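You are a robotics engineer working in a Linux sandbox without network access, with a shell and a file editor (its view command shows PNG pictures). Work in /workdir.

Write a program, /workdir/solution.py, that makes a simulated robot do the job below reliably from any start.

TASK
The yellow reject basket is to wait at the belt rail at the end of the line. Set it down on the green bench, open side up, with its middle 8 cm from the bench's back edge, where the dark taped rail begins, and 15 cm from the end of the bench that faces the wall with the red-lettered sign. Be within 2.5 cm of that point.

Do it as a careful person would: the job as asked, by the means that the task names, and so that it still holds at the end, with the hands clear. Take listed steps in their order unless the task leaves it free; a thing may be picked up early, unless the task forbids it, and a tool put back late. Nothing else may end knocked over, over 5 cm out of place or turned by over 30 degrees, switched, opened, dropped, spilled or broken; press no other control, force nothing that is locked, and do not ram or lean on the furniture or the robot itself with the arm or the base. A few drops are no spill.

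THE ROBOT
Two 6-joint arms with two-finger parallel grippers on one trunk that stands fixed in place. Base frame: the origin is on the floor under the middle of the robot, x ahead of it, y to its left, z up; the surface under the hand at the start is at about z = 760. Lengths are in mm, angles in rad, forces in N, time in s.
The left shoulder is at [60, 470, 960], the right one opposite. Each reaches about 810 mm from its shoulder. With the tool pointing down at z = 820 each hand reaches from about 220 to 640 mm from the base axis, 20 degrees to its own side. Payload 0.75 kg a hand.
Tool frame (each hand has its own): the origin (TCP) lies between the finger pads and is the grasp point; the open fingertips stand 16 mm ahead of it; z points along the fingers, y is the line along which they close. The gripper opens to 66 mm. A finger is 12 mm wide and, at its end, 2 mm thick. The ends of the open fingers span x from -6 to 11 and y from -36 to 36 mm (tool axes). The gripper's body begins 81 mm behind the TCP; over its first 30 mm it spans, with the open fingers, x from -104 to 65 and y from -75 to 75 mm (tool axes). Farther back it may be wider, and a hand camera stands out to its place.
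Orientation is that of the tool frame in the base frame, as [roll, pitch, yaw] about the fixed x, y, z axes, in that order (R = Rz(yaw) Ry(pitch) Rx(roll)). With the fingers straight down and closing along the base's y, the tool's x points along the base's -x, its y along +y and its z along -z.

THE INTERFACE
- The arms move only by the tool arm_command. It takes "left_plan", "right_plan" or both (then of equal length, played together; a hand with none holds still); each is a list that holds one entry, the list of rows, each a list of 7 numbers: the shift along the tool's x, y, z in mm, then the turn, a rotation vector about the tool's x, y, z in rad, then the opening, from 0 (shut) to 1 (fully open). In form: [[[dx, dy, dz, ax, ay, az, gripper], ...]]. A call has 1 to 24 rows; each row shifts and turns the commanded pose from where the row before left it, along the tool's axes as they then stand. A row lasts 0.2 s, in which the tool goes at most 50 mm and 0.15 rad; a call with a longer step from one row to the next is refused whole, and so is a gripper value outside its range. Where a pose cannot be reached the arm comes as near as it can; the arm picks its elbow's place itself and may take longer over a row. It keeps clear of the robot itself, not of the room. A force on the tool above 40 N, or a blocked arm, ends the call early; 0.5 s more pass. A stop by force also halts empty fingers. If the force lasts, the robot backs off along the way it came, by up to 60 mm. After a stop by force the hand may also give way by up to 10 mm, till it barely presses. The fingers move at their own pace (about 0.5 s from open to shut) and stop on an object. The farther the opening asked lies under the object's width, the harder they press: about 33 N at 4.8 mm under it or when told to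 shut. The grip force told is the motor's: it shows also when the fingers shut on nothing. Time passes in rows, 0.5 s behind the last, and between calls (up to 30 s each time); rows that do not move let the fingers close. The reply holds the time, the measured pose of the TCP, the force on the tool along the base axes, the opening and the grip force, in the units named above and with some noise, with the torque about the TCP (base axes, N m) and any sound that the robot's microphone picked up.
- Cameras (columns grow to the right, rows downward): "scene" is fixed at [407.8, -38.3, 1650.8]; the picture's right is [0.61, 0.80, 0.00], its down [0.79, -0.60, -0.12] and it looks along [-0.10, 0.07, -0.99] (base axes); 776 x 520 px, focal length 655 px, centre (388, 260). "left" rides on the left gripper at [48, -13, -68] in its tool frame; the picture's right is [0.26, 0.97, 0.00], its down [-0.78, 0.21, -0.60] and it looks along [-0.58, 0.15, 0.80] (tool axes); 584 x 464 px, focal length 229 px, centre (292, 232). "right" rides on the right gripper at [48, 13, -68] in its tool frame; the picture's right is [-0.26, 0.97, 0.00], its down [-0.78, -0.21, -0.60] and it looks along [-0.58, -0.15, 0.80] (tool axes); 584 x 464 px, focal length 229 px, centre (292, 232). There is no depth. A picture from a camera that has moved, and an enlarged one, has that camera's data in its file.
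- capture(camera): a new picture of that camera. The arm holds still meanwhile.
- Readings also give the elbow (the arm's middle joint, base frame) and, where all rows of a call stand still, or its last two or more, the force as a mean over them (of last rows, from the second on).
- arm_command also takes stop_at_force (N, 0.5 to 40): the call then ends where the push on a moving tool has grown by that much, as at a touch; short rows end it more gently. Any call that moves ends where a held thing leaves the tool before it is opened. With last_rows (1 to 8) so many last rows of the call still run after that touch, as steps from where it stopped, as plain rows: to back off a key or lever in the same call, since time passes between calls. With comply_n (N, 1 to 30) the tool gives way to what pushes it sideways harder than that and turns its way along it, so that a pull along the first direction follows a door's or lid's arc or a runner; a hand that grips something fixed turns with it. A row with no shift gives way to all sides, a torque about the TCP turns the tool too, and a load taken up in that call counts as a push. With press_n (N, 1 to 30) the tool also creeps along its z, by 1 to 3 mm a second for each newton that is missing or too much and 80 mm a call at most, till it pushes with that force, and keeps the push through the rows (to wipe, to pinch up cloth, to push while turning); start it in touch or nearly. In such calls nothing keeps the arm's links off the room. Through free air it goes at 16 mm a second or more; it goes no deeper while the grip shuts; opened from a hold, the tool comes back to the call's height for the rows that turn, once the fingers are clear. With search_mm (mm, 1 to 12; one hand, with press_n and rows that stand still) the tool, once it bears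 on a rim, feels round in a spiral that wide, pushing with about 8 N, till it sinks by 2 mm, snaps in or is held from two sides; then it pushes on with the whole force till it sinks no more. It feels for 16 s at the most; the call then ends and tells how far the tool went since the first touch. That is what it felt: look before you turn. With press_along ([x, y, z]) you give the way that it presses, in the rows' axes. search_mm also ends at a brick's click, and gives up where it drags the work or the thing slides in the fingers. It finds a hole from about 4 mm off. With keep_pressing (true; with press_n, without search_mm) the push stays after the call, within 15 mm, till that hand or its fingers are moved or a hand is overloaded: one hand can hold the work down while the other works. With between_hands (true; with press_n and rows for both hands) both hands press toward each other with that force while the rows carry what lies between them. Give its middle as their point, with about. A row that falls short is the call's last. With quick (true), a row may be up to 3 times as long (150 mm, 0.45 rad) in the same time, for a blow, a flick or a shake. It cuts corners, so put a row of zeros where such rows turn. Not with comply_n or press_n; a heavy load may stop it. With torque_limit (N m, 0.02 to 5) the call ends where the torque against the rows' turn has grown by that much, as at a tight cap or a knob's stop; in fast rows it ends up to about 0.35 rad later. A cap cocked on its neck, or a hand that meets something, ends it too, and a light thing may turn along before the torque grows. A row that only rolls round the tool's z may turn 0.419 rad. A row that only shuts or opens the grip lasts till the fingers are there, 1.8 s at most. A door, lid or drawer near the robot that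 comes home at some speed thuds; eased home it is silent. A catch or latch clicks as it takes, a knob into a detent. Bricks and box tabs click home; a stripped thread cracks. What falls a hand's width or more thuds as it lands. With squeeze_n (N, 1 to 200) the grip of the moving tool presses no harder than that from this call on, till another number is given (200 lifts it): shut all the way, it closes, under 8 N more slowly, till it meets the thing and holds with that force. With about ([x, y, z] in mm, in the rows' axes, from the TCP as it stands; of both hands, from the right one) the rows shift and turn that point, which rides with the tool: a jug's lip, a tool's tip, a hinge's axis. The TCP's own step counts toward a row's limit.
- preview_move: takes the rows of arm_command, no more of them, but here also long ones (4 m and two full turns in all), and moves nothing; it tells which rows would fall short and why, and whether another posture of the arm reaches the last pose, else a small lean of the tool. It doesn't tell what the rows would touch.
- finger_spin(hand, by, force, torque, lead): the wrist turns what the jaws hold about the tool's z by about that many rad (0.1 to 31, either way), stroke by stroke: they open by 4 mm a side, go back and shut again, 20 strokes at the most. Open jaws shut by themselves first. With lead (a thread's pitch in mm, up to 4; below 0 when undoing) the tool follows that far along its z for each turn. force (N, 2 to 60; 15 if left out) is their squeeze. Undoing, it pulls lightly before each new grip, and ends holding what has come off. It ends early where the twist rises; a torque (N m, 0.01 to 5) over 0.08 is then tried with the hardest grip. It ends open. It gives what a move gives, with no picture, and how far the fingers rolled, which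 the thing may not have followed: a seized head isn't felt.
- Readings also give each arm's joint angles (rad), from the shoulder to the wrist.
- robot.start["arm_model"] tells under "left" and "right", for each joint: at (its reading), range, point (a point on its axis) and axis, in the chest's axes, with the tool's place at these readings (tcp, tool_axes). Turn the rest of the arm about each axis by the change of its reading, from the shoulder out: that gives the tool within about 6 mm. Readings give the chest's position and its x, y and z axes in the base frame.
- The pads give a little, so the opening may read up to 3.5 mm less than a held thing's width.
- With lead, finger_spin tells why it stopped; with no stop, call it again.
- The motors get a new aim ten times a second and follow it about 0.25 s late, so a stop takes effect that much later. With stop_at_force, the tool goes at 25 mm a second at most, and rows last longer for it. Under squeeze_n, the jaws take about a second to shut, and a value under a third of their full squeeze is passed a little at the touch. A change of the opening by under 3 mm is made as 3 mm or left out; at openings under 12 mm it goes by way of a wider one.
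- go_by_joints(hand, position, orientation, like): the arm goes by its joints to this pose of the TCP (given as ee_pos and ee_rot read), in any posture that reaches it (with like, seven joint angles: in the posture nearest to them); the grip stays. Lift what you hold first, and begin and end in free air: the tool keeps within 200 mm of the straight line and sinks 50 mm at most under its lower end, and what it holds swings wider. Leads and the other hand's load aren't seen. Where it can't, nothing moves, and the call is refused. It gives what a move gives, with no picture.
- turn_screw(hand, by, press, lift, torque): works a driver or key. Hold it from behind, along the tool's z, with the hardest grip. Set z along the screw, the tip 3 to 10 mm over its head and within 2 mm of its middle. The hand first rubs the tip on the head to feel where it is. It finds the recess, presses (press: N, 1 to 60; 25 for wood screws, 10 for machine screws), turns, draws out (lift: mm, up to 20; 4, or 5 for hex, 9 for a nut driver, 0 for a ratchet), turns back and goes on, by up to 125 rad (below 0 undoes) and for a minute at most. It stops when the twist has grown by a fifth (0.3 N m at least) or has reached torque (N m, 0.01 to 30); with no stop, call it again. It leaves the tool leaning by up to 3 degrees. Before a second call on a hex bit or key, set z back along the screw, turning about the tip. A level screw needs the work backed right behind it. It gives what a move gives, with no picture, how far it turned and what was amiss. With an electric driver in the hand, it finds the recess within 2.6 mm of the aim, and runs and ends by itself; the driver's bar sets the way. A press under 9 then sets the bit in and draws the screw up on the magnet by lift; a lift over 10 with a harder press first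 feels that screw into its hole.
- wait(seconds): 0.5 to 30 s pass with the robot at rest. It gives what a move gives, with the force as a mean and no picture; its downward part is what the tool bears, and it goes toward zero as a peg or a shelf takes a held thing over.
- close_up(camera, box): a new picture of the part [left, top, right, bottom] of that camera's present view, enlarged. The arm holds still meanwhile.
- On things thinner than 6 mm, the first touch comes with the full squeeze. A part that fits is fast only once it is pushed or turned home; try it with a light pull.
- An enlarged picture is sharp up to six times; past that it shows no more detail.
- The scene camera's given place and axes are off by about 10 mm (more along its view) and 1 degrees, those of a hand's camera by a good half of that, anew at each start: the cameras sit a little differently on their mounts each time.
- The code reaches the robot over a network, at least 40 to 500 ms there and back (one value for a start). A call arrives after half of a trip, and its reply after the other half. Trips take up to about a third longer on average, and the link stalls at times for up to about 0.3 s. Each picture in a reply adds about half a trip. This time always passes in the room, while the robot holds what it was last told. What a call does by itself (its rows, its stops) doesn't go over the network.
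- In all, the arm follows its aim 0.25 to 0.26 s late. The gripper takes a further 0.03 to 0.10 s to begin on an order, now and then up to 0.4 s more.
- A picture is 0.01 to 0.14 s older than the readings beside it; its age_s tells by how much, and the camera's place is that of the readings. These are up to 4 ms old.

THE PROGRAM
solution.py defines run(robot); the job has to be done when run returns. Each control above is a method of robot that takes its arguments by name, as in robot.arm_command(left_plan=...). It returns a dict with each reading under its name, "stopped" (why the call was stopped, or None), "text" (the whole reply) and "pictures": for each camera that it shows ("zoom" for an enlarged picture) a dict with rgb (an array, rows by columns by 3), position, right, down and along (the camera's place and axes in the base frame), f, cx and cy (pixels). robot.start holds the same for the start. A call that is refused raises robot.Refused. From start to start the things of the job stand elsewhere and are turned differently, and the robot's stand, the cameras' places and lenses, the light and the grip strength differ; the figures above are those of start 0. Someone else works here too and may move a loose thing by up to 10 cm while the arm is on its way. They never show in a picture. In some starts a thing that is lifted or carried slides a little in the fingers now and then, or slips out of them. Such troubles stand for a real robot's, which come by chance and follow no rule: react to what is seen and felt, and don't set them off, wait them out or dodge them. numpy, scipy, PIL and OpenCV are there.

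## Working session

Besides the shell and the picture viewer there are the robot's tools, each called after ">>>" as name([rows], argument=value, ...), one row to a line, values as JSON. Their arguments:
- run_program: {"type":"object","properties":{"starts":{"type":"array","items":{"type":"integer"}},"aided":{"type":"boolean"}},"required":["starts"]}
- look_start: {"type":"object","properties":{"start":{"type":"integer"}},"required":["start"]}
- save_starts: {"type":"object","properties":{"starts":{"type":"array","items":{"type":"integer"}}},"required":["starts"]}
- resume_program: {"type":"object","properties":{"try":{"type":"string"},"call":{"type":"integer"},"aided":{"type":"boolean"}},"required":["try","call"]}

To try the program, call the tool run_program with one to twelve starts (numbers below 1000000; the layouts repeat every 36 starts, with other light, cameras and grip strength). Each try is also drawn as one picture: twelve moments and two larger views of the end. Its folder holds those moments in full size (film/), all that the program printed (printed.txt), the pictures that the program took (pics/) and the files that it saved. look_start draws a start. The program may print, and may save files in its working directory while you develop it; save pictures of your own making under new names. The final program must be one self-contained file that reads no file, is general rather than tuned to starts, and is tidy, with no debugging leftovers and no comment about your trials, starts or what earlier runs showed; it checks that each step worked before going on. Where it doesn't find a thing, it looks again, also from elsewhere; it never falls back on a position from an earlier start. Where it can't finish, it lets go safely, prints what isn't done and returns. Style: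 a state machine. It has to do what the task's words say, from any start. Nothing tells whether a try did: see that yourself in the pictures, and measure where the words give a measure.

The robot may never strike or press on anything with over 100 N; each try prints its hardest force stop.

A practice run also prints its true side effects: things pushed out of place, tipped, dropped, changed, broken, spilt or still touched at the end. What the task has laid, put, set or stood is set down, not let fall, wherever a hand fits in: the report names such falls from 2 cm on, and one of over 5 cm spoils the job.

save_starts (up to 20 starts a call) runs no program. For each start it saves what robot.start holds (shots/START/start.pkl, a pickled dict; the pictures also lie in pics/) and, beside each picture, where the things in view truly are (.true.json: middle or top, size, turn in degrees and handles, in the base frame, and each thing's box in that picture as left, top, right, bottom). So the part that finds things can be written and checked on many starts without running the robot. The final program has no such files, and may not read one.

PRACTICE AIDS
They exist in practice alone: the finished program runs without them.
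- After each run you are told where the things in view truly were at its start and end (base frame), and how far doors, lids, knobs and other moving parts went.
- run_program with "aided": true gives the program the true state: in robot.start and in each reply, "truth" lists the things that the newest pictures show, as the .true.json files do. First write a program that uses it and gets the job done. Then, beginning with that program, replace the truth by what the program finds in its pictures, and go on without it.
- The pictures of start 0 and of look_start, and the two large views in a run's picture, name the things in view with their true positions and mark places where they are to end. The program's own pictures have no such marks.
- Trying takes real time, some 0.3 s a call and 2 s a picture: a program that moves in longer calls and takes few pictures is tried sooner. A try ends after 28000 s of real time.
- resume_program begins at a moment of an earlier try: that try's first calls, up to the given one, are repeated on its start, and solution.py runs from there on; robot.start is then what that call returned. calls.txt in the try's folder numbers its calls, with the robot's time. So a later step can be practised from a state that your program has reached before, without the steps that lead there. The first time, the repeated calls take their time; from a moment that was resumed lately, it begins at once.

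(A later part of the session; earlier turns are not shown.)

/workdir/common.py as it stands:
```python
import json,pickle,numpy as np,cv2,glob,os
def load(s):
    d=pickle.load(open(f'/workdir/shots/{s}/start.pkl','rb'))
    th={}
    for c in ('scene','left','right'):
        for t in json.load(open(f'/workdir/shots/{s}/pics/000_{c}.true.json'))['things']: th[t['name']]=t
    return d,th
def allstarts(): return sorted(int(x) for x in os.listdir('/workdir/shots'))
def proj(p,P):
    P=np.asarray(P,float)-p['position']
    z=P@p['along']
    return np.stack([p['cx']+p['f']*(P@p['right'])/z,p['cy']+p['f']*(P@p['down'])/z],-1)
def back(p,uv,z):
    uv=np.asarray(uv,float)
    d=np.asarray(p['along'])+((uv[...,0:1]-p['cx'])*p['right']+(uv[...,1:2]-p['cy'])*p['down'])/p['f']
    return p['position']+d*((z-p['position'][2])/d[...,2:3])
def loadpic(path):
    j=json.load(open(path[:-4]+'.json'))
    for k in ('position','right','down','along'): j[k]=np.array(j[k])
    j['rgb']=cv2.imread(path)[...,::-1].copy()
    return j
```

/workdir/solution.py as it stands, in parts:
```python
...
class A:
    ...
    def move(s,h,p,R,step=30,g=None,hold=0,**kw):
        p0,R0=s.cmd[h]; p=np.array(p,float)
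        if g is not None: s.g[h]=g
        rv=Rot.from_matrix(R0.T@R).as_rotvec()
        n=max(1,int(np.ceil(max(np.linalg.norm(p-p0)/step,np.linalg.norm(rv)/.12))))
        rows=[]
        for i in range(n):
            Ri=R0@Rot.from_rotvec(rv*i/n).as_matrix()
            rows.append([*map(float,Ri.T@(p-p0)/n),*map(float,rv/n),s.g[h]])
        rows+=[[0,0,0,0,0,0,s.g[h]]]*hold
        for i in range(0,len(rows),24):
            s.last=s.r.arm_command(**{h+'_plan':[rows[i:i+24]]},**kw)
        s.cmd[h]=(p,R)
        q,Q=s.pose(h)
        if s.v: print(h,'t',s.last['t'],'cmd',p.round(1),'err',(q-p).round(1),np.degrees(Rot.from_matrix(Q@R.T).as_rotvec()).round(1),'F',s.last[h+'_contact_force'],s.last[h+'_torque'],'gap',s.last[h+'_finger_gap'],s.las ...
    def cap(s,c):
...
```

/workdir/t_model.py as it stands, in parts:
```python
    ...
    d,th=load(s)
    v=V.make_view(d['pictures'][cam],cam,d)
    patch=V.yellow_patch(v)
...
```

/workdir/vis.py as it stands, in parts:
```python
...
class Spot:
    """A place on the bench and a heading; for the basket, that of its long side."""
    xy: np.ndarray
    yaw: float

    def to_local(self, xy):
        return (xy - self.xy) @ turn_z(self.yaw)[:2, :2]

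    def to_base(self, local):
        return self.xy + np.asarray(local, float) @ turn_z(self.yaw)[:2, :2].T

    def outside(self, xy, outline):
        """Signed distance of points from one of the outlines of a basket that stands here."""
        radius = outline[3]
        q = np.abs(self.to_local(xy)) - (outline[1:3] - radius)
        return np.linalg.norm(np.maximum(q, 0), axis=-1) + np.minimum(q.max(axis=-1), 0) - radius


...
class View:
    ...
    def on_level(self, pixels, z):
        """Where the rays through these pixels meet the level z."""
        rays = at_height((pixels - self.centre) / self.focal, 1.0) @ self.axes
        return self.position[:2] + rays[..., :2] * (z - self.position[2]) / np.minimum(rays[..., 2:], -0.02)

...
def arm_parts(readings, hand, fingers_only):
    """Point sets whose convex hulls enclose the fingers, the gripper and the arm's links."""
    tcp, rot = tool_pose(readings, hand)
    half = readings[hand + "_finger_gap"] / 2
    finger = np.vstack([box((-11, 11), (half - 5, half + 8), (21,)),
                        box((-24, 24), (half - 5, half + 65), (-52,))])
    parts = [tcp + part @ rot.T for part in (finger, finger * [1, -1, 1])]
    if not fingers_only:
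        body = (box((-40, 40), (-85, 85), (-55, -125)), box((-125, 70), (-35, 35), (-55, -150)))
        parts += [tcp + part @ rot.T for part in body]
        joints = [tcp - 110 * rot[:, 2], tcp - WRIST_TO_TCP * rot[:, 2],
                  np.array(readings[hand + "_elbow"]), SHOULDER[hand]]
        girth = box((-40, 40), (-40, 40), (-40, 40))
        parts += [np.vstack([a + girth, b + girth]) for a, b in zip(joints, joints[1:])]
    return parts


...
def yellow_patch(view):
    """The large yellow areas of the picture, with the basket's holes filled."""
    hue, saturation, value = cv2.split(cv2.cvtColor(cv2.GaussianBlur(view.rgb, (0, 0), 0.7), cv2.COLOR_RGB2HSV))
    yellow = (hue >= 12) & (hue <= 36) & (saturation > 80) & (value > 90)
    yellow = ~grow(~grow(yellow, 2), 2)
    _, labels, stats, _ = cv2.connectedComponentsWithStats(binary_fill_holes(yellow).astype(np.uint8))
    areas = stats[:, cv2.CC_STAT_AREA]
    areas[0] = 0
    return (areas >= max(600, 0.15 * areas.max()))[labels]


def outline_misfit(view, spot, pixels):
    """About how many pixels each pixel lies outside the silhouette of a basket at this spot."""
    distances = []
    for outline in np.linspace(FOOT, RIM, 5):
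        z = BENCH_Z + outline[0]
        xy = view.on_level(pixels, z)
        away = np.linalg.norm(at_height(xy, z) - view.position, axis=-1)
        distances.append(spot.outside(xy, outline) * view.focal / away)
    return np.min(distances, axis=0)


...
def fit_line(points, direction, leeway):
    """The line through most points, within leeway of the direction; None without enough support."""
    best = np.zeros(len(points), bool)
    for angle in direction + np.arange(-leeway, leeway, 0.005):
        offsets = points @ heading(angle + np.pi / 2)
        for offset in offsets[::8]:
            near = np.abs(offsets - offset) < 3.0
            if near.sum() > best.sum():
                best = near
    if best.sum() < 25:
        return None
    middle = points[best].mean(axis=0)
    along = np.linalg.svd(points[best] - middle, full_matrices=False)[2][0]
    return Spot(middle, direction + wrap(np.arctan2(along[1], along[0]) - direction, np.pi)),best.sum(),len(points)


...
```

```bash
cd /workdir; cat > main.py <<'E'
"""Sets the yellow reject basket down by the belt rail, at the bench end that faces the red-lettered sign.

The basket is pinched by a long wall, carried just clear of the bench and turned to lie along the rail,
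so that its whole foot stands on the bench. Where no hand reaches both basket and goal, one hand
first sets it down in the middle for the other. After each move the result is measured in a picture.
"""
from dataclasses import dataclass, replace
from enum import Enum, auto
from itertools import product
from typing import NamedTuple

import cv2
import numpy as np
from scipy.ndimage import binary_fill_holes, map_coordinates
from scipy.optimize import least_squares
from scipy.spatial.transform import Rotation

# Lengths are in mm, angles in rad, forces in N; places are in the robot's base frame.

# The job.
BENCH_Z = 760.0
FROM_RAIL, FROM_END = 80.0, 150.0
ALLOWED_MISS = 25.0
WANTED_MISS, WANTED_SKEW = 10.0, 0.2

# The basket's outline at its foot and at its rim: height, half length, half width, corner radius.
FOOT = np.array([0.0, 100.0, 54.0, 15.0])
RIM = np.array([55.0, 117.5, 71.5, 26.5])
WALL_SLOPE = np.radians(18)
GRIP_ASIDE, GRIP_HEIGHT = 60.5, 38.0

# The robot.
HANDS = ("left", "right")
SIDE = {"left": 1, "right": -1}
SHOULDER = {hand: np.array([60.0, 470.0 * SIDE[hand], 960.0]) for hand in HANDS}
WRIST_TO_TCP = 200.0
LEAST_REACH, EASY_REACH, FULL_REACH = 170.0, 550.0, 590.0
ROLL_LIMIT = 2.8
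MAX_ROWS = 24
UP = np.array([0.0, 0.0, 1.0])

# The handling. Speeds are in mm a row, openings are shares of the full one.
FAST, STEADY, SLOW = 35.0, 18.0, 10.0
WIDE, STRADDLE, SHUT = 1.0, 0.6, 0.0
HELD_GAP = (2.0, 18.0)
TOUCH = 12.0
CARRY_LIFT, ALIGN_LIFT = 25.0, 10.0
LANE_FROM_RAIL = 160.0
STANDOFFS = ((170.0, 50.0), (70.0, 0.0))
MAX_MOVES = 10


# ---------------------------------------------------------------- geometry

def turn(axis, angle):
    return Rotation.from_euler(axis, angle).as_matrix()


def heading(angle):
    return np.array([np.cos(angle), np.sin(angle)])


def bearing(vector):
    return np.arctan2(vector[1], vector[0])


def wrap(angle, period=2 * np.pi):
    return (angle + period / 2) % period - period / 2


def at_height(xy, z):
    xy = np.asarray(xy, float)
    return np.concatenate([xy, np.full(xy.shape[:-1] + (1,), z)], axis=-1)


def box(xs, ys, zs):
    return np.array(list(product(xs, ys, zs)), float)


class Spot(NamedTuple):
    """A place on the bench and a heading; for the basket, that of its long side."""
    xy: np.ndarray
    yaw: float

    def to_local(self, xy):
        return (xy - self.xy) @ np.column_stack([heading(self.yaw), heading(self.yaw + np.pi / 2)])

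    def to_base(self, local):
        return self.xy + np.asarray(local) @ np.array([heading(self.yaw), heading(self.yaw + np.pi / 2)])

    def distance(self, other):
        return np.linalg.norm(other.xy - self.xy)

    def skew(self, other):
        """The least turn that lays a basket at this spot like one at the other."""
        return wrap(other.yaw - self.yaw, np.pi)

    def moved(self, shift, angle=0.0):
        return Spot(self.xy + shift, self.yaw + angle)

    def outside(self, xy, outline):
        """Signed distance of points from one of the outlines of a basket that stands here."""
        radius = outline[3]
        q = np.abs(self.to_local(xy)) - (outline[1:3] - radius)
        return np.linalg.norm(np.maximum(q, 0), axis=-1) + np.minimum(q.max(axis=-1), 0) - radius


class Pose(NamedTuple):
    """A tool's position and its axes, as columns."""
    position: np.ndarray
    axes: np.ndarray

    @property
    def wrist(self):
        return self.position - WRIST_TO_TCP * self.axes[:, 2]

    def raised(self, by):
        return Pose(self.position + by * UP, self.axes)

    def backed_off(self, along_fingers, toward_camera=0.0):
        return Pose(self.position + self.axes @ [toward_camera, 0.0, -along_fingers], self.axes)


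def tool_pose(readings, hand):
    return Pose(np.array(readings[hand + "_ee_pos"], float), turn("xyz", readings[hand + "_ee_rot"]))


def pointing(yaw, pitch=0.0, lean=0.0):
    """Tool axes with the camera facing yaw; the fingers point down, pitched ahead and leaning to the left."""
    return turn("z", yaw) @ turn("y", -pitch) @ turn("x", lean) @ np.diag([-1.0, 1.0, -1.0])


def from_wrist(wrist, axes):
    return Pose(wrist + WRIST_TO_TCP * axes[:, 2], axes)


# ---------------------------------------------------------------- pictures

@dataclass(frozen=True)
class Camera:
    """A pinhole camera (axes: right, down, along, as rows) and the doubt in its two tilts and its height."""
    position: np.ndarray
    axes: np.ndarray
    focal: float
    centre: np.ndarray
    pivot: np.ndarray
    doubt: np.ndarray

    def project(self, points):
        local = (points - self.position) @ self.axes.T
        return self.centre + self.focal * local[..., :2] / np.maximum(local[..., 2:], 1.0)

    def rays(self, pixels):
        return at_height((pixels - self.centre) / self.focal, 1.0) @ self.axes

    def on_level(self, pixels, z):
        """Where the rays through these pixels meet the level z."""
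        rays = self.rays(pixels)
        return self.position[:2] + rays[..., :2] * (z - self.position[2]) / np.minimum(rays[..., 2:], -0.02)

    def corrected(self, tilt_x, tilt_y, rise):
        tilt = Rotation.from_rotvec([tilt_x, tilt_y, 0.0]).as_matrix()
        position = self.pivot + tilt @ (self.position - self.pivot) + rise * UP
        return replace(self, position=position, axes=self.axes @ tilt.T, doubt=np.zeros(3))


class View(NamedTuple):
    """A picture, its camera and the pixels that the robot doesn't hide."""
    rgb: np.ndarray
    camera: Camera
    clear: np.ndarray

    def hsv(self):
        return cv2.split(cv2.cvtColor(cv2.GaussianBlur(self.rgb, (0, 0), 0.7), cv2.COLOR_RGB2HSV))


def arm_parts(readings, hand, fingers_only):
    """Point sets whose convex hulls enclose the fingers, the gripper and the arm's links."""
    tool = tool_pose(readings, hand)
    half = readings[hand + "_finger_gap"] / 2
    finger = np.vstack([box((-11, 11), (half - 5, half + 8), (21,)),
                        box((-24, 24), (half - 5, half + 65), (-52,))])
    shapes, links = [finger, finger * [1, -1, 1]], []
    if not fingers_only:
        shapes += [box((-40, 40), (-85, 85), (-55, -125)), box((-125, 70), (-35, 35), (-55, -150))]
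        joints = [tool.backed_off(110).position, tool.wrist, np.array(readings[hand + "_elbow"]), SHOULDER[hand]]
        girth = box((-40, 40), (-40, 40), (-40, 40))
        links = [np.vstack([a + girth, b + girth]) for a, b in zip(joints, joints[1:])]
    return [tool.position + shape @ tool.axes.T for shape in shapes] + links


def make_view(picture, name, readings):
    position = np.array(picture["position"], float)
    on_hand = name in HANDS
    camera = Camera(position, np.array([picture[axis] for axis in ("right", "down", "along")], float),
                    picture["f"], np.array([picture["cx"], picture["cy"]]) - 0.5,
                    pivot=tool_pose(readings, name).position if on_hand else position,
                    doubt=np.array([0.07, 0.07, 12.0] if on_hand else [0.003, 0.003, 15.0]))
    hidden = np.ones(picture["rgb"].shape[:2], np.uint8)
    hidden[1:-1, 1:-1] = 0
    for hand in HANDS:
        for part in arm_parts(readings, hand, fingers_only=hand == name):
            ahead = part[(part - position) @ camera.axes[2] > 1]
            if len(ahead) > 2:
                cv2.fillConvexPoly(hidden, cv2.convexHull(camera.project(ahead).astype(np.int32)), 1)
    return View(np.ascontiguousarray(picture["rgb"]), camera, hidden == 0)


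def pixels_of(mask, at_most):
    pixels = np.argwhere(mask)[:, ::-1]
    return pixels[np.random.default_rng(0).permutation(len(pixels))[:at_most]]


def grow(mask, by):
    disc = cv2.getStructuringElement(cv2.MORPH_ELLIPSE, (2 * by + 1, 2 * by + 1))
    return cv2.dilate(mask.astype(np.uint8), disc) > 0


# ---------------------------------------------------------------- finding red things

def red_mask(view):
    hue, saturation, value = view.hsv()
    return ((hue < 8) | (hue > 168)) & (saturation > 100) & (value > 60) & view.clear


def shows_sign(view):
    """Whether there is a word of red letters on a pale ground, higher up than the things on the bench."""
    _, saturation, value = view.hsv()
    red = red_mask(view)
    count, words, _, middles = cv2.connectedComponentsWithStats(grow(red, 8).astype(np.uint8))
    for word in range(1, count):
        ink = red & (words == word)
        ground = (words == word) & ~grow(ink, 3) & view.clear
        letters = cv2.connectedComponentsWithStats(ink.astype(np.uint8))[2][1:, cv2.CC_STAT_AREA]
        pale = ground & (saturation < 70) & (value > 100)
        if ((letters > 25).sum() >= 3 and pale.sum() > 0.8 * ground.sum()
                and view.camera.rays(middles[word])[2] > -0.45):
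            return True
    return False


def find_neighbour(view):
    """Points of the red basket, at the height of the rims."""
    return view.camera.on_level(pixels_of(~grow(~red_mask(view), 1), 4000), BENCH_Z + RIM[0])


# ---------------------------------------------------------------- finding the basket

class Sighting(NamedTuple):
    """The basket in a picture, and that view with its camera levelled by the basket's known shape."""
    spot: Spot
    view: View


def yellow_patch(view):
    """The large yellow areas of the picture, with the basket's holes filled."""
    hue, saturation, value = view.hsv()
    yellow = (hue >= 12) & (hue <= 36) & (saturation > 80) & (value > 90)
    closing = 6 if yellow.mean() > 0.12 else 2
    yellow = binary_fill_holes(~grow(~grow(yellow, closing), closing))
    _, labels, stats, _ = cv2.connectedComponentsWithStats(yellow.astype(np.uint8))
    areas = stats[:, cv2.CC_STAT_AREA]
    areas[0] = 0
    return (areas >= max(600, 0.15 * areas.max()))[labels]


def outline_misfit(camera, spot, pixels):
    """About how many pixels each pixel lies outside the silhouette of a basket at this spot."""
    distances = []
    for outline in np.linspace(FOOT, RIM, 5):
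        z = BENCH_Z + outline[0]
        xy = camera.on_level(pixels, z)
        away = np.linalg.norm(at_height(xy, z) - camera.position, axis=-1)
        distances.append(spot.outside(xy, outline) * camera.focal / away)
    return np.min(distances, axis=0)


def first_guesses(camera, pixels):
    """Baskets that share a corner with the rectangle round these pixels."""
    middle, size, degrees = cv2.minAreaRect(camera.on_level(pixels, BENCH_Z + RIM[0]).astype(np.float32))
    for yaw, extent in ((np.radians(degrees), size), (np.radians(degrees + 90), size[::-1])):
        slack = RIM[1:3] - np.array(extent) / 2
        for signs in product((1, -1), repeat=2):
            yield Spot(Spot(np.array(middle), yaw).to_base(slack * signs), yaw)


def find_basket(view, expected=None):
    """Fits the basket's silhouette to the yellow patch; None unless the fit is close and well determined."""
    patch = yellow_patch(view)
    edge = pixels_of(patch & grow(~patch, 1) & ~grow(~view.clear, 3), 400)
    if len(edge) < 80:
        return None
    probes = pixels_of(view.clear, 8000)
    is_yellow = patch[probes[:, 1], probes[:, 0]]

    def unpack(p):
        return view.camera.corrected(*(p[3:] * view.camera.doubt)), Spot(p[:2], p[2])

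    def residuals(p):
        # The camera's prior comes in many small terms, so that the robust loss doesn't discount it.
        return np.concatenate([outline_misfit(*unpack(p), edge), np.tile(p[3:] / 4, 32)])

    def overlap(p):
        inside = outline_misfit(*unpack(p), probes) < 0
        return (inside & is_yellow).sum() / max((inside | is_yellow).sum(), 1)

    def refine(p):
        for scale in (6.0, 1.2):
            result = least_squares(residuals, p, loss="cauchy", f_scale=scale,
                                   x_scale=[10, 10, 0.1, 1, 1, 1], max_nfev=20)
            p = result.x
        return result

    guesses = [*first_guesses(view.camera, pixels_of(patch, 1500)), *([expected] if expected else [])]
    starts = sorted((np.array([*guess.xy, guess.yaw, 0, 0, 0]) for guess in guesses), key=overlap)[-5:]
    fit = max(map(refine, starts), key=lambda result: overlap(result.x) - result.cost / len(edge))
    on_edge = np.mean(np.abs(fit.fun[:len(edge)]) < 3.0)
    spread = np.sqrt(np.diag(np.linalg.inv(fit.jac.T @ fit.jac + 1e-9 * np.eye(6)))[:2].max())
    #DBG LOG.append(np.round([on_edge, overlap(fit.x), spread, *(fit.x[3:] * view.camera.doubt * [57.3, 57.3, 1]), *fit.x[:2], np.degrees(fit.x[2])], 2).tolist()); FIT[:] = unpack(fit.x)
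    if on_edge < 0.6 or overlap(fit.x) < 0.8 or spread > 10 or np.abs(fit.x[3:]).max() > 4:
        return None
    camera, spot = unpack(fit.x)
    return Sighting(spot, view._replace(camera=camera))


# ---------------------------------------------------------------- finding the goal

def green_borders(view, frame, runs, lanes, at_end):
    """Points where the green top gives way sharply to something grey, going along the frame's heading.

    At the bench's end no more green may follow in the lane; at the rail the grey is the darker side.
    """
    xy = frame.to_base(np.stack(np.meshgrid(runs, lanes), axis=-1))
    rows_columns = np.moveaxis(view.camera.project(at_height(xy, BENCH_Z)), -1, 0)[::-1]
    layers = [*cv2.split(cv2.GaussianBlur(view.rgb.astype(np.float32), (0, 0), 0.8)), view.clear.astype(np.float32)]
    red, green, blue, clear = (map_coordinates(layer, rows_columns, order=1) for layer in layers)
    greenness = (green - red) / (green + red + 10)
    is_green = (clear > 0.99) & (greenness > 0.12)
    is_grey = (clear > 0.99) & (np.abs(greenness + 0.03) < 0.11) & (np.abs(green - blue) < 0.15 * (green + blue))
    span = 10
    near, far = np.s_[:, :-span], np.s_[:, span:]
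    border = is_green[near] & is_grey[far] & (greenness[near] - greenness[far] > 0.13)
    if at_end:
        border &= np.cumsum(is_green[:, ::-1], axis=1)[:, ::-1][far] < span
    else:
        border &= green[far] < green[near]
    contrast = sum(np.gradient(channel, axis=1) ** 2 for channel in (red, green, blue))
    onsets = np.argwhere(border[:, 1:] & ~border[:, :-1])
    found = {(lane, run + contrast[lane, run:run + 2 * span].argmax()) for lane, run in onsets}
    return np.array([xy[index] for index in sorted(found)]).reshape(-1, 2)


def fit_line(points, direction, leeway):
    """The line through most points, within leeway of the direction; None without enough support."""
    best = np.zeros(len(points), bool)
    for angle in direction + np.arange(-leeway, leeway, 0.005):
        offsets = points @ heading(angle + np.pi / 2)
        for offset in offsets[::8]:
            near = np.abs(offsets - offset) < 2.5
            if near.sum() > best.sum():
                best = near
    if best.sum() < 25:
        return None
    middle = points[best].mean(axis=0)
    along = np.linalg.svd(points[best] - middle, full_matrices=False)[2][0]
    #DBG LOG.append(('line', int(best.sum()), len(points)))
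    return Spot(middle, direction + wrap(bearing(along) - direction, np.pi))


def find_goal(view, side):
    """The goal at the bench's left (side 1) or right (side -1) end. Its heading has the rail to its right."""
    ahead = Spot(np.zeros(2), 0.0)
    borders = green_borders(view, ahead, np.arange(300.0, 820), np.arange(-800.0, 800, 3), at_end=False)
    rail = fit_line(borders, np.pi / 2, 0.5)
    if rail is None:
        return None
    outward = rail if side > 0 else rail.moved(0, np.pi)
    borders = green_borders(view, outward, np.arange(-100.0, 900), side * np.arange(8.0, 330, 3), at_end=True)
    end = fit_line(borders, outward.yaw + np.pi / 2, 0.1)
    if end is None:
        return None
    inward = np.array([heading(line.yaw + np.pi / 2) for line in (rail, end)])
    return Spot(np.linalg.solve(inward, [inward[0] @ rail.xy + FROM_RAIL, inward[1] @ end.xy + FROM_END]), rail.yaw)


# ---------------------------------------------------------------- planning

def park_pose(hand):
    outward = SIDE[hand] * np.pi / 4
    return from_wrist(SHOULDER[hand] + at_height(230 * heading(outward), 320), pointing(outward))


def wall_pose(hand, direction):
    """The hand held level, for a look at the wall in this direction."""
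    return from_wrist(SHOULDER[hand] + [220, -90 * SIDE[hand], 200], pointing(direction, pitch=1.45))


def overlook_pose(hand, xy):
    """The hand held high and pointed at a place on the bench, which its camera then sees past the fingers."""
    offset = xy - SHOULDER[hand][:2]
    out = np.clip(0.65 * np.linalg.norm(offset), 220, 380)
    wrist = SHOULDER[hand] + at_height(out * heading(bearing(offset)), 380)
    x, y, z = at_height(xy, BENCH_Z) - wrist
    return from_wrist(wrist, pointing(0.0, pitch=np.arctan2(x, -z), lean=np.arctan2(y, np.hypot(x, z))))


def in_lane(xy, goal):
    """The nearest point of the lane along the bench, where the basket can turn clear of the rail."""
    return goal.to_base([goal.to_local(xy)[0], LANE_FROM_RAIL - FROM_RAIL])


class Move(NamedTuple):
    """One pick and place. The hand takes the wall to the left of the route's headings, facing along or back."""
    hand: str
    facing: int
    route: list

    def grip(self, spot):
        axes = pointing(spot.yaw + (0 if self.facing > 0 else np.pi), lean=-self.facing * WALL_SLOPE)
        return Pose(at_height(spot.to_base([0, GRIP_ASIDE]), BENCH_Z + GRIP_HEIGHT), axes)

    def effort(self, reach, neighbour):
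        """How awkward the move is; infinite where the arm can't make it."""
        start = self.route[0]
        poses = [self.grip(start).backed_off(*STANDOFFS[0]), *map(self.grip, self.route)]
        wrists = np.array([pose.wrist for pose in poses]) - SHOULDER[self.hand]
        rolls = np.unwrap([wrap(bearing(-pose.axes[:, 0]) - bearing(wrist)) for pose, wrist in zip(poses, wrists)])
        stretch, roll = np.linalg.norm(wrists, axis=1).max(), np.abs(rolls).max()
        if stretch > reach or np.linalg.norm(wrists[:, :2], axis=1).min() < LEAST_REACH or roll > ROLL_LIMIT:
            return np.inf
        by_outer_finger = np.abs(start.to_local(neighbour) - [0, RIM[2] + 15]) < [30, 15]
        crowded = by_outer_finger.all(axis=1).sum() > 5
        return stretch + 40 * roll + 60 * abs(self.route[-1].yaw - start.yaw) + 1000 * crowded


def route_between(start, end, goal):
    if start.distance(end) < 100 and abs(end.yaw - start.yaw) < 0.4:
        return [start, end]
    first, last = in_lane(start.xy, goal), in_lane(end.xy, goal)
    lane = zip(np.linspace(first, last, 5), np.linspace(start.yaw, end.yaw, 5))
    return [start, *(Spot(*point) for point in lane), end]


def best_move(basket, target, goal, reach, neighbour):
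    """The easiest way for one hand to take the basket to the target; None if neither hand can."""
    moves = []
    for hand, facing, wall, half_turn in product(HANDS, (1, -1), (0, np.pi), (0, np.pi)):
        start = basket.moved(0, wall)
        end = Spot(target.xy, start.yaw + wrap(start.skew(target) + half_turn))
        moves.append(Move(hand, facing, route_between(start, end, goal)))
    efforts = [move.effort(reach, neighbour) for move in moves]
    return moves[int(np.argmin(efforts))] if np.isfinite(min(efforts)) else None


# ---------------------------------------------------------------- moving

class Arms:
    """Moves the arms, and keeps the newest readings and the commanded poses, which the soft joints trail."""

    def __init__(self, robot):
        self.robot = robot
        self.readings = robot.start
        self.aim = {hand: self.pose(hand) for hand in HANDS}
        self.opening = dict.fromkeys(HANDS, WIDE)

    def pose(self, hand):
        return tool_pose(self.readings, hand)

    def holds(self, hand):
        return self.opening[hand] == SHUT and HELD_GAP[0] < self.readings[hand + "_finger_gap"] < HELD_GAP[1]

    def look(self, camera):
        return make_view(self.robot.capture(camera=camera)["pictures"][camera], camera, self.readings)

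    def send(self, hand, steps, **options):
        """Plays the steps; False if they were stopped."""
        rows = [[*map(float, step), self.opening[hand]] for step in steps]
        for first in range(0, len(rows), MAX_ROWS):
            self.readings = self.robot.arm_command(**{hand + "_plan": [rows[first:first + MAX_ROWS]]}, **options)
            if self.readings["stopped"]:
                self.aim[hand] = self.pose(hand)
                return False
        return True

    def set_fingers(self, hand, opening):
        self.opening[hand] = opening
        self.send(hand, np.zeros((4, 6)))

    def follow(self, hand, poses, speed, **options):
        """Commands straight lines through the poses; False if the arm was stopped."""
        steps = []
        for start, end in zip([self.aim[hand], *poses], poses):
            shift = end.position - start.position
            twist = Rotation.from_matrix(start.axes.T @ end.axes).as_rotvec()
            count = int(max(np.linalg.norm(shift), 250 * np.linalg.norm(twist)) / speed) + 1
            for done in np.arange(count) / count:
                axes = start.axes @ Rotation.from_rotvec(done * twist).as_matrix()
                steps.append(np.concatenate([shift @ axes, twist]) / count)
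        self.aim[hand] = poses[-1]
        return self.send(hand, steps, **options)

    def miss(self, hand, pose):
        return np.linalg.norm(pose.position - self.pose(hand).position)

    def settle(self, hand, pose, within=3.0, **options):
        """Moves the command on by what the reading still lacks; gives the distance that is left."""
        for _ in range(4):
            now, aim = self.pose(hand), self.aim[hand]
            twist = pose.axes @ now.axes.T
            if max(self.miss(hand, pose), 100 * Rotation.from_matrix(twist).magnitude()) < within:
                break
            self.follow(hand, [Pose(aim.position + pose.position - now.position, twist @ aim.axes)], SLOW, **options)
        return self.miss(hand, pose)

    def swing(self, hand, pose):
        """Takes the hand through free air in an arc round its shoulder; False if it didn't get there."""
        def about_shoulder(p):
            wrist = p.wrist - SHOULDER[hand]
            return np.array([bearing(wrist), np.hypot(*wrist[:2]), wrist[2]]), turn("z", -bearing(wrist)) @ p.axes

        (start, start_axes), (end, end_axes) = about_shoulder(self.aim[hand]), about_shoulder(pose)
        twist = Rotation.from_matrix(start_axes.T @ end_axes).as_rotvec()
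        arc = []
        for done in np.linspace(0.25, 1, 4):
            angle, out, height = start + done * (end - start)
            axes = turn("z", angle) @ start_axes @ Rotation.from_rotvec(done * twist).as_matrix()
            arc.append(from_wrist(SHOULDER[hand] + at_height(out * heading(angle), height), axes))
        return self.follow(hand, arc, FAST) and self.settle(hand, pose, within=25.0) < 25.0

    def park(self):
        """Swings both arms out to the sides, clear of the work and of the scene camera's view."""
        for hand in HANDS:
            if self.miss(hand, park_pose(hand)) > 25.0:
                self.opening[hand] = WIDE
                self.swing(hand, park_pose(hand))
        return all(self.miss(hand, park_pose(hand)) < 50.0 for hand in HANDS)


# ---------------------------------------------------------------- the job

class State(Enum):
    FIND_SIGN = auto()
    SURVEY = auto()
    SEARCH = auto()
    PLAN = auto()
    APPROACH = auto()
    GRASP = auto()
    CARRY = auto()
    ALIGN = auto()
    SET_DOWN = auto()
    RELEASE = auto()
    GIVE_UP = auto()
    DONE = auto()


class Job:
    """The state machine: each state is a method that gives the next state."""

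    def __init__(self, robot):
        self.arms = Arms(robot)
        self.sides = tuple(SIDE.values())   # the bench ends that may be the one asked for
        self.scene_camera = None            # as levelled by the first sighting of the basket
        self.scene_goal = None              # the goal as that camera sees it
        self.basket = self.goal = self.neighbour = None
        self.measured = False               # whether basket and goal come from one camera position
        self.move = None
        self.to_goal = False                # whether the move ends at the goal
        self.held = None                    # the basket's spot as the working hand reckons it
        self.moves_begun = 0
        self.trouble = None

    def step(self, state):
        return getattr(self, state.name.lower())()

    def fail(self, trouble):
        self.trouble = trouble
        return State.GIVE_UP

    def scene_view(self):
        view = self.arms.look("scene")
        return view._replace(camera=self.scene_camera or view.camera)

    def goal_in(self, view):
        return next(filter(None, (find_goal(view, side) for side in self.sides)), None)

    def find_sign(self):
        """Looks at the side walls to learn which end of the bench is meant."""
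        self.arms.park()
        for direction, hand in product((1.05, 1.75), reversed(HANDS)):
            self.arms.swing(hand, wall_pose(hand, SIDE[hand] * direction))
            if shows_sign(self.arms.look(hand)):
                self.sides = (SIDE[hand],)
                break
        else:
            print("The red-lettered sign wasn't seen; going by the one bench end that is within reach.")
        return State.SURVEY

    def survey(self):
        """Measures basket and goal with the scene camera."""
        if not any(self.arms.park() for _ in range(2)):
            return self.fail("the arms can't be moved clear")
        view = self.scene_view()
        sighting = find_basket(view)
        self.basket = None
        if sighting:
            self.basket, view = sighting
            self.neighbour = find_neighbour(view)
            self.scene_camera = view.camera
            self.scene_goal = self.scene_goal or self.goal_in(view)
        self.goal = self.scene_goal or self.goal or self.goal_in(view)
        self.measured = bool(self.basket and self.scene_goal)
        return State.PLAN if self.knows_enough() else State.SEARCH

    def knows_enough(self):
        """Places from different cameras will do while the basket is still far from its goal."""
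        return self.measured or bool(self.basket and self.goal and self.basket.distance(self.goal) > 200)

    def lookouts(self):
        """Places to point a hand camera at: round the goal once that is known, and along the bench."""
        round_goal = [(0, 0), (40, 40), (-40, -30)]
        along_bench = [np.array([450.0, self.sides[-1] * y]) for y in (300, 480, 100, -150, -350, -550)]
        while along_bench or (self.goal and round_goal):
            yield self.goal.to_base(round_goal.pop(0)) if self.goal and round_goal else along_bench.pop(0)

    def search(self):
        """Looks with the hand cameras for what the scene camera doesn't show."""
        working = None
        for xy in self.lookouts():
            hand = "left" if xy[1] > 0 else "right"
            if hand != working:
                self.arms.park()
                working = hand
            self.arms.swing(hand, overlook_pose(hand, xy))
            view = self.arms.look(hand)
            sighting = find_basket(view, self.basket)
            if sighting:
                self.basket, view = sighting
                self.neighbour = find_neighbour(view)
            goal = self.goal_in(view)
            self.goal = goal or self.goal
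            self.measured = bool(sighting and goal)
            if self.knows_enough():
                break
        self.arms.park()
        if not self.basket:
            return self.fail("no upright yellow basket was found on the bench")
        if not self.goal:
            return self.fail("the rail and the bench's end weren't found")
        return State.PLAN

    def plan(self):
        """Ends the job if the basket is in place, else picks the next move."""
        miss = self.basket.distance(self.goal)
        last_chance = self.moves_begun >= MAX_MOVES
        neat = miss < WANTED_MISS and abs(self.basket.skew(self.goal)) < WANTED_SKEW
        if self.measured and (neat or (last_chance and miss < ALLOWED_MISS)):
            print(f"Done: the basket stands {miss:.0f} mm from its goal.")
            return State.DONE
        if last_chance:
            return self.fail(f"it is about {miss:.0f} mm off after {MAX_MOVES} attempts")
        self.moves_begun += 1

        # A goal that is only roughly known is first approached as far as the lane, for a closer look.
        target = self.goal if self.measured else Spot(in_lane(self.goal.xy, self.goal), self.goal.yaw)
        relay = Spot(in_lane(np.array([self.goal.xy[0], 0.0]), self.goal), self.goal.yaw + np.pi / 2)
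        options = [(target, EASY_REACH), (relay, FULL_REACH), (target, FULL_REACH)]
        if self.basket.distance(relay) < 40 and abs(self.basket.skew(relay)) < 0.3:
            del options[1]
        for spot, reach in options:
            self.move = best_move(self.basket, spot, self.goal, reach, self.neighbour)
            if self.move:
                self.to_goal = spot is self.goal
                return State.APPROACH
        return self.fail("the basket or its goal is out of reach")

    def sight_from_hand(self, leeway):
        """Updates the basket's spot from the working hand's camera; False if it isn't where it was."""
        sighting = find_basket(self.arms.look(self.move.hand), self.held)
        if not sighting or self.held.distance(sighting.spot) > leeway or abs(self.held.skew(sighting.spot)) > 0.25:
            return False
        self.held = Spot(sighting.spot.xy, self.held.yaw + self.held.skew(sighting.spot))
        return True

    def approach(self):
        """Brings the open fingers over the wall, looking at the basket from high up and from close by."""
        hand, (high, close) = self.move.hand, STANDOFFS
        self.held = self.move.route[0]
        if not (self.arms.swing(hand, self.move.grip(self.held).backed_off(*high)) and self.sight_from_hand(70)):
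            return State.SURVEY
        self.arms.opening[hand] = STRADDLE
        hover = self.move.grip(self.held).backed_off(*close)
        if not (self.arms.follow(hand, [hover], STEADY) and self.arms.settle(hand, hover, within=5.0) < 15
                and self.sight_from_hand(25)):
            return State.RELEASE
        return State.GRASP

    def grasp(self):
        """Lowers the fingers astride the wall and shuts them on it."""
        hand, grip = self.move.hand, self.move.grip(self.held)
        self.arms.settle(hand, grip.backed_off(55), within=5.0)
        if self.arms.settle(hand, grip, stop_at_force=TOUCH) > 10 or not self.sight_from_hand(25):
            return State.RELEASE
        self.arms.set_fingers(hand, SHUT)
        return State.CARRY if self.arms.holds(hand) else State.RELEASE

    def carry(self):
        """Lifts the basket clear of the bench and takes it along the route."""
        hand, start = self.move.hand, self.move.route[0]
        route = [spot.moved(self.held.xy - start.xy, self.held.yaw - start.yaw) for spot in self.move.route]
        lifted, *way = (self.move.grip(spot).raised(CARRY_LIFT) for spot in route)
        carried = (self.arms.follow(hand, [lifted], SLOW) and self.arms.settle(hand, lifted, within=6.0) < 15
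                   and self.arms.holds(hand) and self.arms.follow(hand, way, STEADY) and self.arms.holds(hand))
        self.held = route[-1]
        return State.ALIGN if carried else State.SET_DOWN

    def align(self):
        """Holds the basket just over its place; at the goal, corrects it by what the scene camera shows."""
        hand = self.move.hand
        self.arms.settle(hand, self.move.grip(self.held).raised(ALIGN_LIFT))
        for _ in range(2 if self.to_goal and self.scene_goal else 0):
            lift = self.arms.pose(hand).position[2] - BENCH_Z - GRIP_HEIGHT
            view = self.scene_view()
            sighting = find_basket(view._replace(camera=view.camera.corrected(0, 0, -lift)), self.scene_goal)
            if not (sighting and self.arms.holds(hand)):
                break
            shift, angle = self.scene_goal.xy - sighting.spot.xy, sighting.spot.skew(self.scene_goal)
            if not 3 < max(np.linalg.norm(shift), 100 * abs(angle)) < 80:
                break
            self.held = self.held.moved(shift, angle)
            self.arms.settle(hand, self.move.grip(self.held).raised(ALIGN_LIFT), within=2.0)
        return State.SET_DOWN

    def set_down(self):
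        """Lowers the basket, if it is still held, till the bench bears it."""
        hand = self.move.hand
        if self.arms.holds(hand):
            now = self.arms.pose(hand)
            self.arms.settle(hand, now.raised(BENCH_Z + GRIP_HEIGHT - 3 - now.position[2]), within=4.0,
                             stop_at_force=TOUCH)
        return State.RELEASE

    def release(self):
        """Opens the fingers and draws them up along the wall."""
        hand = self.move.hand
        self.arms.set_fingers(hand, STRADDLE)
        self.arms.follow(hand, [self.arms.pose(hand).backed_off(120)], STEADY)
        return State.SURVEY

    def give_up(self):
        print(f"Not done: the yellow basket isn't known to stand at its place by the rail; {self.trouble}.")
        if SHUT in self.arms.opening.values():
            self.set_down()
            self.release()
        self.arms.park()
        return State.DONE


def run(robot):
    job, state = Job(robot), State.FIND_SIGN
    while state is not State.DONE:
        try:
            state = job.step(state)
        except robot.Refused as refusal:
            state = State.DONE if state is State.GIVE_UP else job.fail(f"the robot refused a call ({refusal})")
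E
cat > dbg_tail.py <<'E'


LOG = []
FIT = [None, None]
_run = run
def _fmt(s): return None if s is None else (np.round(s.xy).tolist(), round(float(np.degrees(s.yaw)), 1))
class _Spy:
    def __init__(s, r): s.r = r; s.start = r.start; s.Refused = r.Refused; s.n = 0; s.last = r.start; s.out = open('trace.txt', 'w')
    def truth(s, r):
        return [(t['centre'], t['yaw'], t['tilt']) for t in r.get('truth') or [] if 'yellow' in t['name']]
    def arm_command(s, **k):
        r = s.last = s.r.arm_command(**k); s.n += 1
        h = 'left' if 'left_plan' in k else 'right'
        print('  ', s.n, r['t'], h[0], len(k[h + '_plan'][0]), r[h + '_ee_pos'], 'F', r[h + '_contact_force'], 'gap', r[h + '_finger_gap'], s.truth(r), (r['stopped'] or '')[:110], file=s.out, flush=True)
        extra = [x for x in r if x not in s.start and 'joints allow' not in x and x != 'truth']
        if extra and not r['stopped']: print('      EXTRA', {x: r[x] for x in extra}, file=s.out, flush=True)
        return r
    def capture(s, **k):
        import pickle
        r = s.r.capture(**k); s.n += 1
        p = dict(r['pictures'][k['camera']]); p['rgb'] = cv2.imencode('.png', p['rgb'])[1]
        pickle.dump((p, k['camera'], {a: b for a, b in s.last.items() if a != 'pictures'}, r.get('truth'), s.state, tuple(s.job.held) if s.job.held else None), open(f'v{s.n:03d}_{k["camera"]}.pkl', 'wb'))
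        print('  ', s.n, 'capture', k['camera'], s.truth(r), file=s.out, flush=True)
        return r
    def __getattr__(s, n): return getattr(s.r, n)
_step = Job.step
def _dstep(self, state):
    spy = self.arms.robot; spy.state = state.name; spy.job = self
    print(state.name, file=spy.out)
    print(state.name[:4].lower(), end=' ')
    n = _step(self, state)
    for l in LOG: print('     fit', l, file=spy.out)
    LOG.clear()
    if state.name in ('SURVEY', 'SEARCH'): print('     basket', _fmt(self.basket), 'goal', _fmt(self.goal), self.measured, file=spy.out)
    if state.name == 'PLAN' and n.name == 'APPROACH': print('     move', self.move.hand, self.move.facing, _fmt(self.move.route[0]), _fmt(self.move.route[-1]), file=spy.out)
    spy.out.flush()
    return n
Job.step = _dstep
def run(robot): _run(_Spy(robot))
E
cat > mk.sh <<'E'
#!/bin/bash
# mk.sh dbg [extra.py] | final
cd /workdir
sed 's/#DBG //' main.py > dbg.py; cat dbg_tail.py >> dbg.py
if [ "$1" = dbg ]; then cp dbg.py solution.py; [ -n "$2" ] && cat $2 >> solution.py; else grep -v '#DBG' main.py > solution.py; fi
python3 -c "import ast;ast.parse(open('solution.py').read())"
E
chmod +x mk.sh; ./mk.sh dbg
cat > t_goal.py <<'E'
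from common import *
import dbg as V,sys,time
np.set_printoptions(suppress=True,linewidth=150,precision=1)
E=[];N=[]
for s in allstarts()[int(sys.argv[1])::2]:
    d,th=load(s);V.LOG.clear()
    v=V.make_view(d['pictures']['scene'],'scene',d)
    r=V.find_basket(v)
    c=np.array(th['yellow reject basket']['centre'][:2])
    b=th['long green bench']['centre']; g=np.array([b[0]+94,b[1]-2499+150])
    t=time.time();G=V.find_goal(r.view if r else v,-1);t=time.time()-t
    L=list(V.LOG)
    if V.find_goal(v,1): print(s,'FALSE LEFT')
    if G is None: N.append(s); continue
    if r is None: print(s,'nobasket',G.xy-g,L); continue
    e=V.Spot(G.xy,G.yaw-np.pi/2).to_local(r.spot.xy)-(c-g)
    E.append([*(G.xy-g),*e,np.degrees(G.yaw)-90,t])
    if np.linalg.norm(e)>8: print(s,np.array(E[-1]),L)
print('none',N);print(np.percentile(E,[0,5,50,95,100],axis=0))
E
export OMP_NUM_THREADS=1; python3 t_goal.py 0 > a.txt & python3 t_goal.py 1; wait; cat a.txt
```

```text
1 FALSE LEFT
5 FALSE LEFT
5 [-36.2  -5.5   2.3  -8.9   0.5   0.1] [[1.0, 0.97, 2.92, -0.01, -0.01, 0.89, 385.58, 77.23, 0.73], ('line', 113, 125), ('line', 37, 43)]
9 FALSE LEFT
13 [-35.3  15.1   6.2  -6.4  -1.    0.2] [[0.97, 0.99, 2.79, -0.02, -0.0, -12.81, 295.82, 182.98, 178.96], ('line', 124, 130), ('line', 32, 34)]
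15 FALSE LEFT
25 FALSE LEFT
29 [  9.2 -22.4  -1.2   8.4  -0.2   0.1] [[1.0, 0.98, 2.02, -0.06, -0.12, 3.1, 321.5, 296.46, 179.89], ('line', 257, 274), ('line', 62, 64)]
33 [-18.   -0.5   1.2  13.7  -0.4   0.3] [[1.0, 1.0, 2.8, -0.02, -0.04, 16.39, 368.83, 163.98, 178.84], ('line', 429, 442), ('line', 93, 96)]
37 FALSE LEFT
47 FALSE LEFT
51 FALSE LEFT
59 FALSE LEFT
59 [-8.  17.3  1.8 -8.2 -0.2  0.1] [[1.0, 0.98, 1.77, -0.14, 0.05, -19.51, 438.2, 122.21, 179.52], ('line', 178, 196), ('line', 83, 84)]
65 [-8.8  7.4  3.2 -7.5 -0.9  0.2] [[1.0, 0.98, 1.98, -0.05, -0.01, -2.96, 313.6, 312.29, 179.09], ('line', 215, 226), ('line', 57, 57)]
67 FALSE LEFT
69 nobasket [-28.4  -7.9] [('line', 412, 430), ('line', 61, 64)]
77 FALSE LEFT
79 [12.  17.4 -4.2 -8.5 -1.1  0.2] [[1.0, 0.98, 1.79, 0.0, 0.0, -0.13, 354.03, 141.34, 179.46], ('line', 129, 130), ('line', 60, 60)]
81 FALSE LEFT
83 nobasket [-10.3  27.4] [('line', 193, 205), ('line', 49, 49)]
87 FALSE LEFT
89 FALSE LEFT
none [19, 31, 37, 43, 47, 61, 67, 71, 85]
[[-36.2 -22.4  -4.2  -8.9  -1.1   0.1]
 [-33.7 -15.4  -1.1  -8.2  -1.    0.1]
 [ -6.1  -1.    1.2  -1.3  -0.3   0.2]
 [ 15.8  19.9   3.6   4.9   0.6   0.2]
 [ 18.7  30.2   6.2  13.7   0.8   0.3]]
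6 FALSE LEFT
8 FALSE LEFT
18 FALSE LEFT
24 FALSE LEFT
28 FALSE LEFT
38 [-12.2   2.   -0.2  16.7   0.3   0.2] [[0.91, 0.96, 2.12, -0.08, -0.07, 2.33, 364.8, 257.33, 180.12], ('line', 306, 322), ('line', 58, 60)]
44 FALSE LEFT
48 FALSE LEFT
50 FALSE LEFT
58 FALSE LEFT
82 FALSE LEFT
none [0, 30, 42, 44, 48, 60, 68, 70, 72, 74, 78, 80]
[[-27.1 -27.7  -1.8  -6.7  -1.4   0.1]
 [-15.5 -22.1  -0.5  -5.4  -0.9   0.1]
 [ -1.7  -1.5   0.9   0.1  -0.    0.1]
 [ 19.5  23.5   1.7   5.8   1.1   0.2]
 [ 23.   29.9   2.8  16.7   1.4   0.2]]
```

>>> run_program(starts=[0,6,21], aided=true)

```text
start 0: the program ran to its end; ended at 235 s after 130 calls; force stops 0; side effects: none; picture: runs/009_start0/film.png
truly, at the start (base frame, mm): yellow reject basket middle [445.0, 182.0, 790.0], turned -90.0 degrees; long green bench middle [374.0, 2199.0, 745.0], turned -90.0 degrees; wide red basket middle [370.0, 550.0, 791.0], turned -90.0 degrees
truly, at the end (base frame, mm): yellow reject basket middle [360.0, 207.0, 790.0], turned -90.0 degrees; long green bench middle [374.0, 2199.0, 745.0], turned -90.0 degrees; wide red basket middle [370.0, 550.0, 791.0], turned -90.0 degrees
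find surv plan appr rele surv plan appr gras rele surv plan appr gras rele surv plan appr gras rele surv plan appr gras rele surv plan appr gras rele surv plan appr gras rele surv plan appr gras rele surv plan appr gras rele surv plan appr gras rele surv plan give Not done: the yellow basket isn't known to stand at its place by the rail; it is about 376 mm off after 10 attempts.

start 6: the program ran to its end; ended at 98 s after 53 calls; force stops 0; side effects: none; picture: runs/009_start6/film.png
truly, at the start (base frame, mm): yellow reject basket middle [343.0, 256.0, 790.0], turned -90.0 degrees; long green bench middle [374.0, 2149.0, 745.0], turned -90.0 degrees; wide red basket middle [413.0, 450.0, 791.0], turned -90.0 degrees
truly, at the end (base frame, mm): yellow reject basket middle [469.0, -199.0, 790.0], turned -180.0 degrees; long green bench middle [374.0, 2149.0, 745.0], turned -90.0 degrees; wide red basket middle [413.0, 452.0, 791.0], turned -91.0 degrees
find surv plan appr gras carr alig set_ rele surv plan appr gras carr alig set_ rele surv plan Done: the basket stands 1 mm from its goal.

start 21: the program ran to its end; ended at 220 s after 122 calls; force stops 0; side effects: none; picture: runs/009_start21/film.png
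truly, at the start (base frame, mm): yellow reject basket middle [450.0, -96.0, 790.0], turned -90.0 degrees; long green bench middle [424.0, 2149.0, 745.0], turned -90.0 degrees; wide red basket middle [420.0, 273.0, 791.0], turned -90.0 degrees
truly, at the end (base frame, mm): yellow reject basket middle [362.0, -128.0, 790.0], turned -89.0 degrees; long green bench middle [424.0, 2149.0, 745.0], turned -90.0 degrees
find surv plan appr rele surv plan appr gras rele surv plan appr gras rele surv plan appr gras rele surv plan appr gras rele surv plan appr gras rele surv plan appr gras rele surv plan appr gras rele surv plan appr gras rele surv plan appr gras rele surv plan give Not done: the yellow basket isn't known to stand at its place by the rail; it is about 168 mm off after 10 attempts.
```

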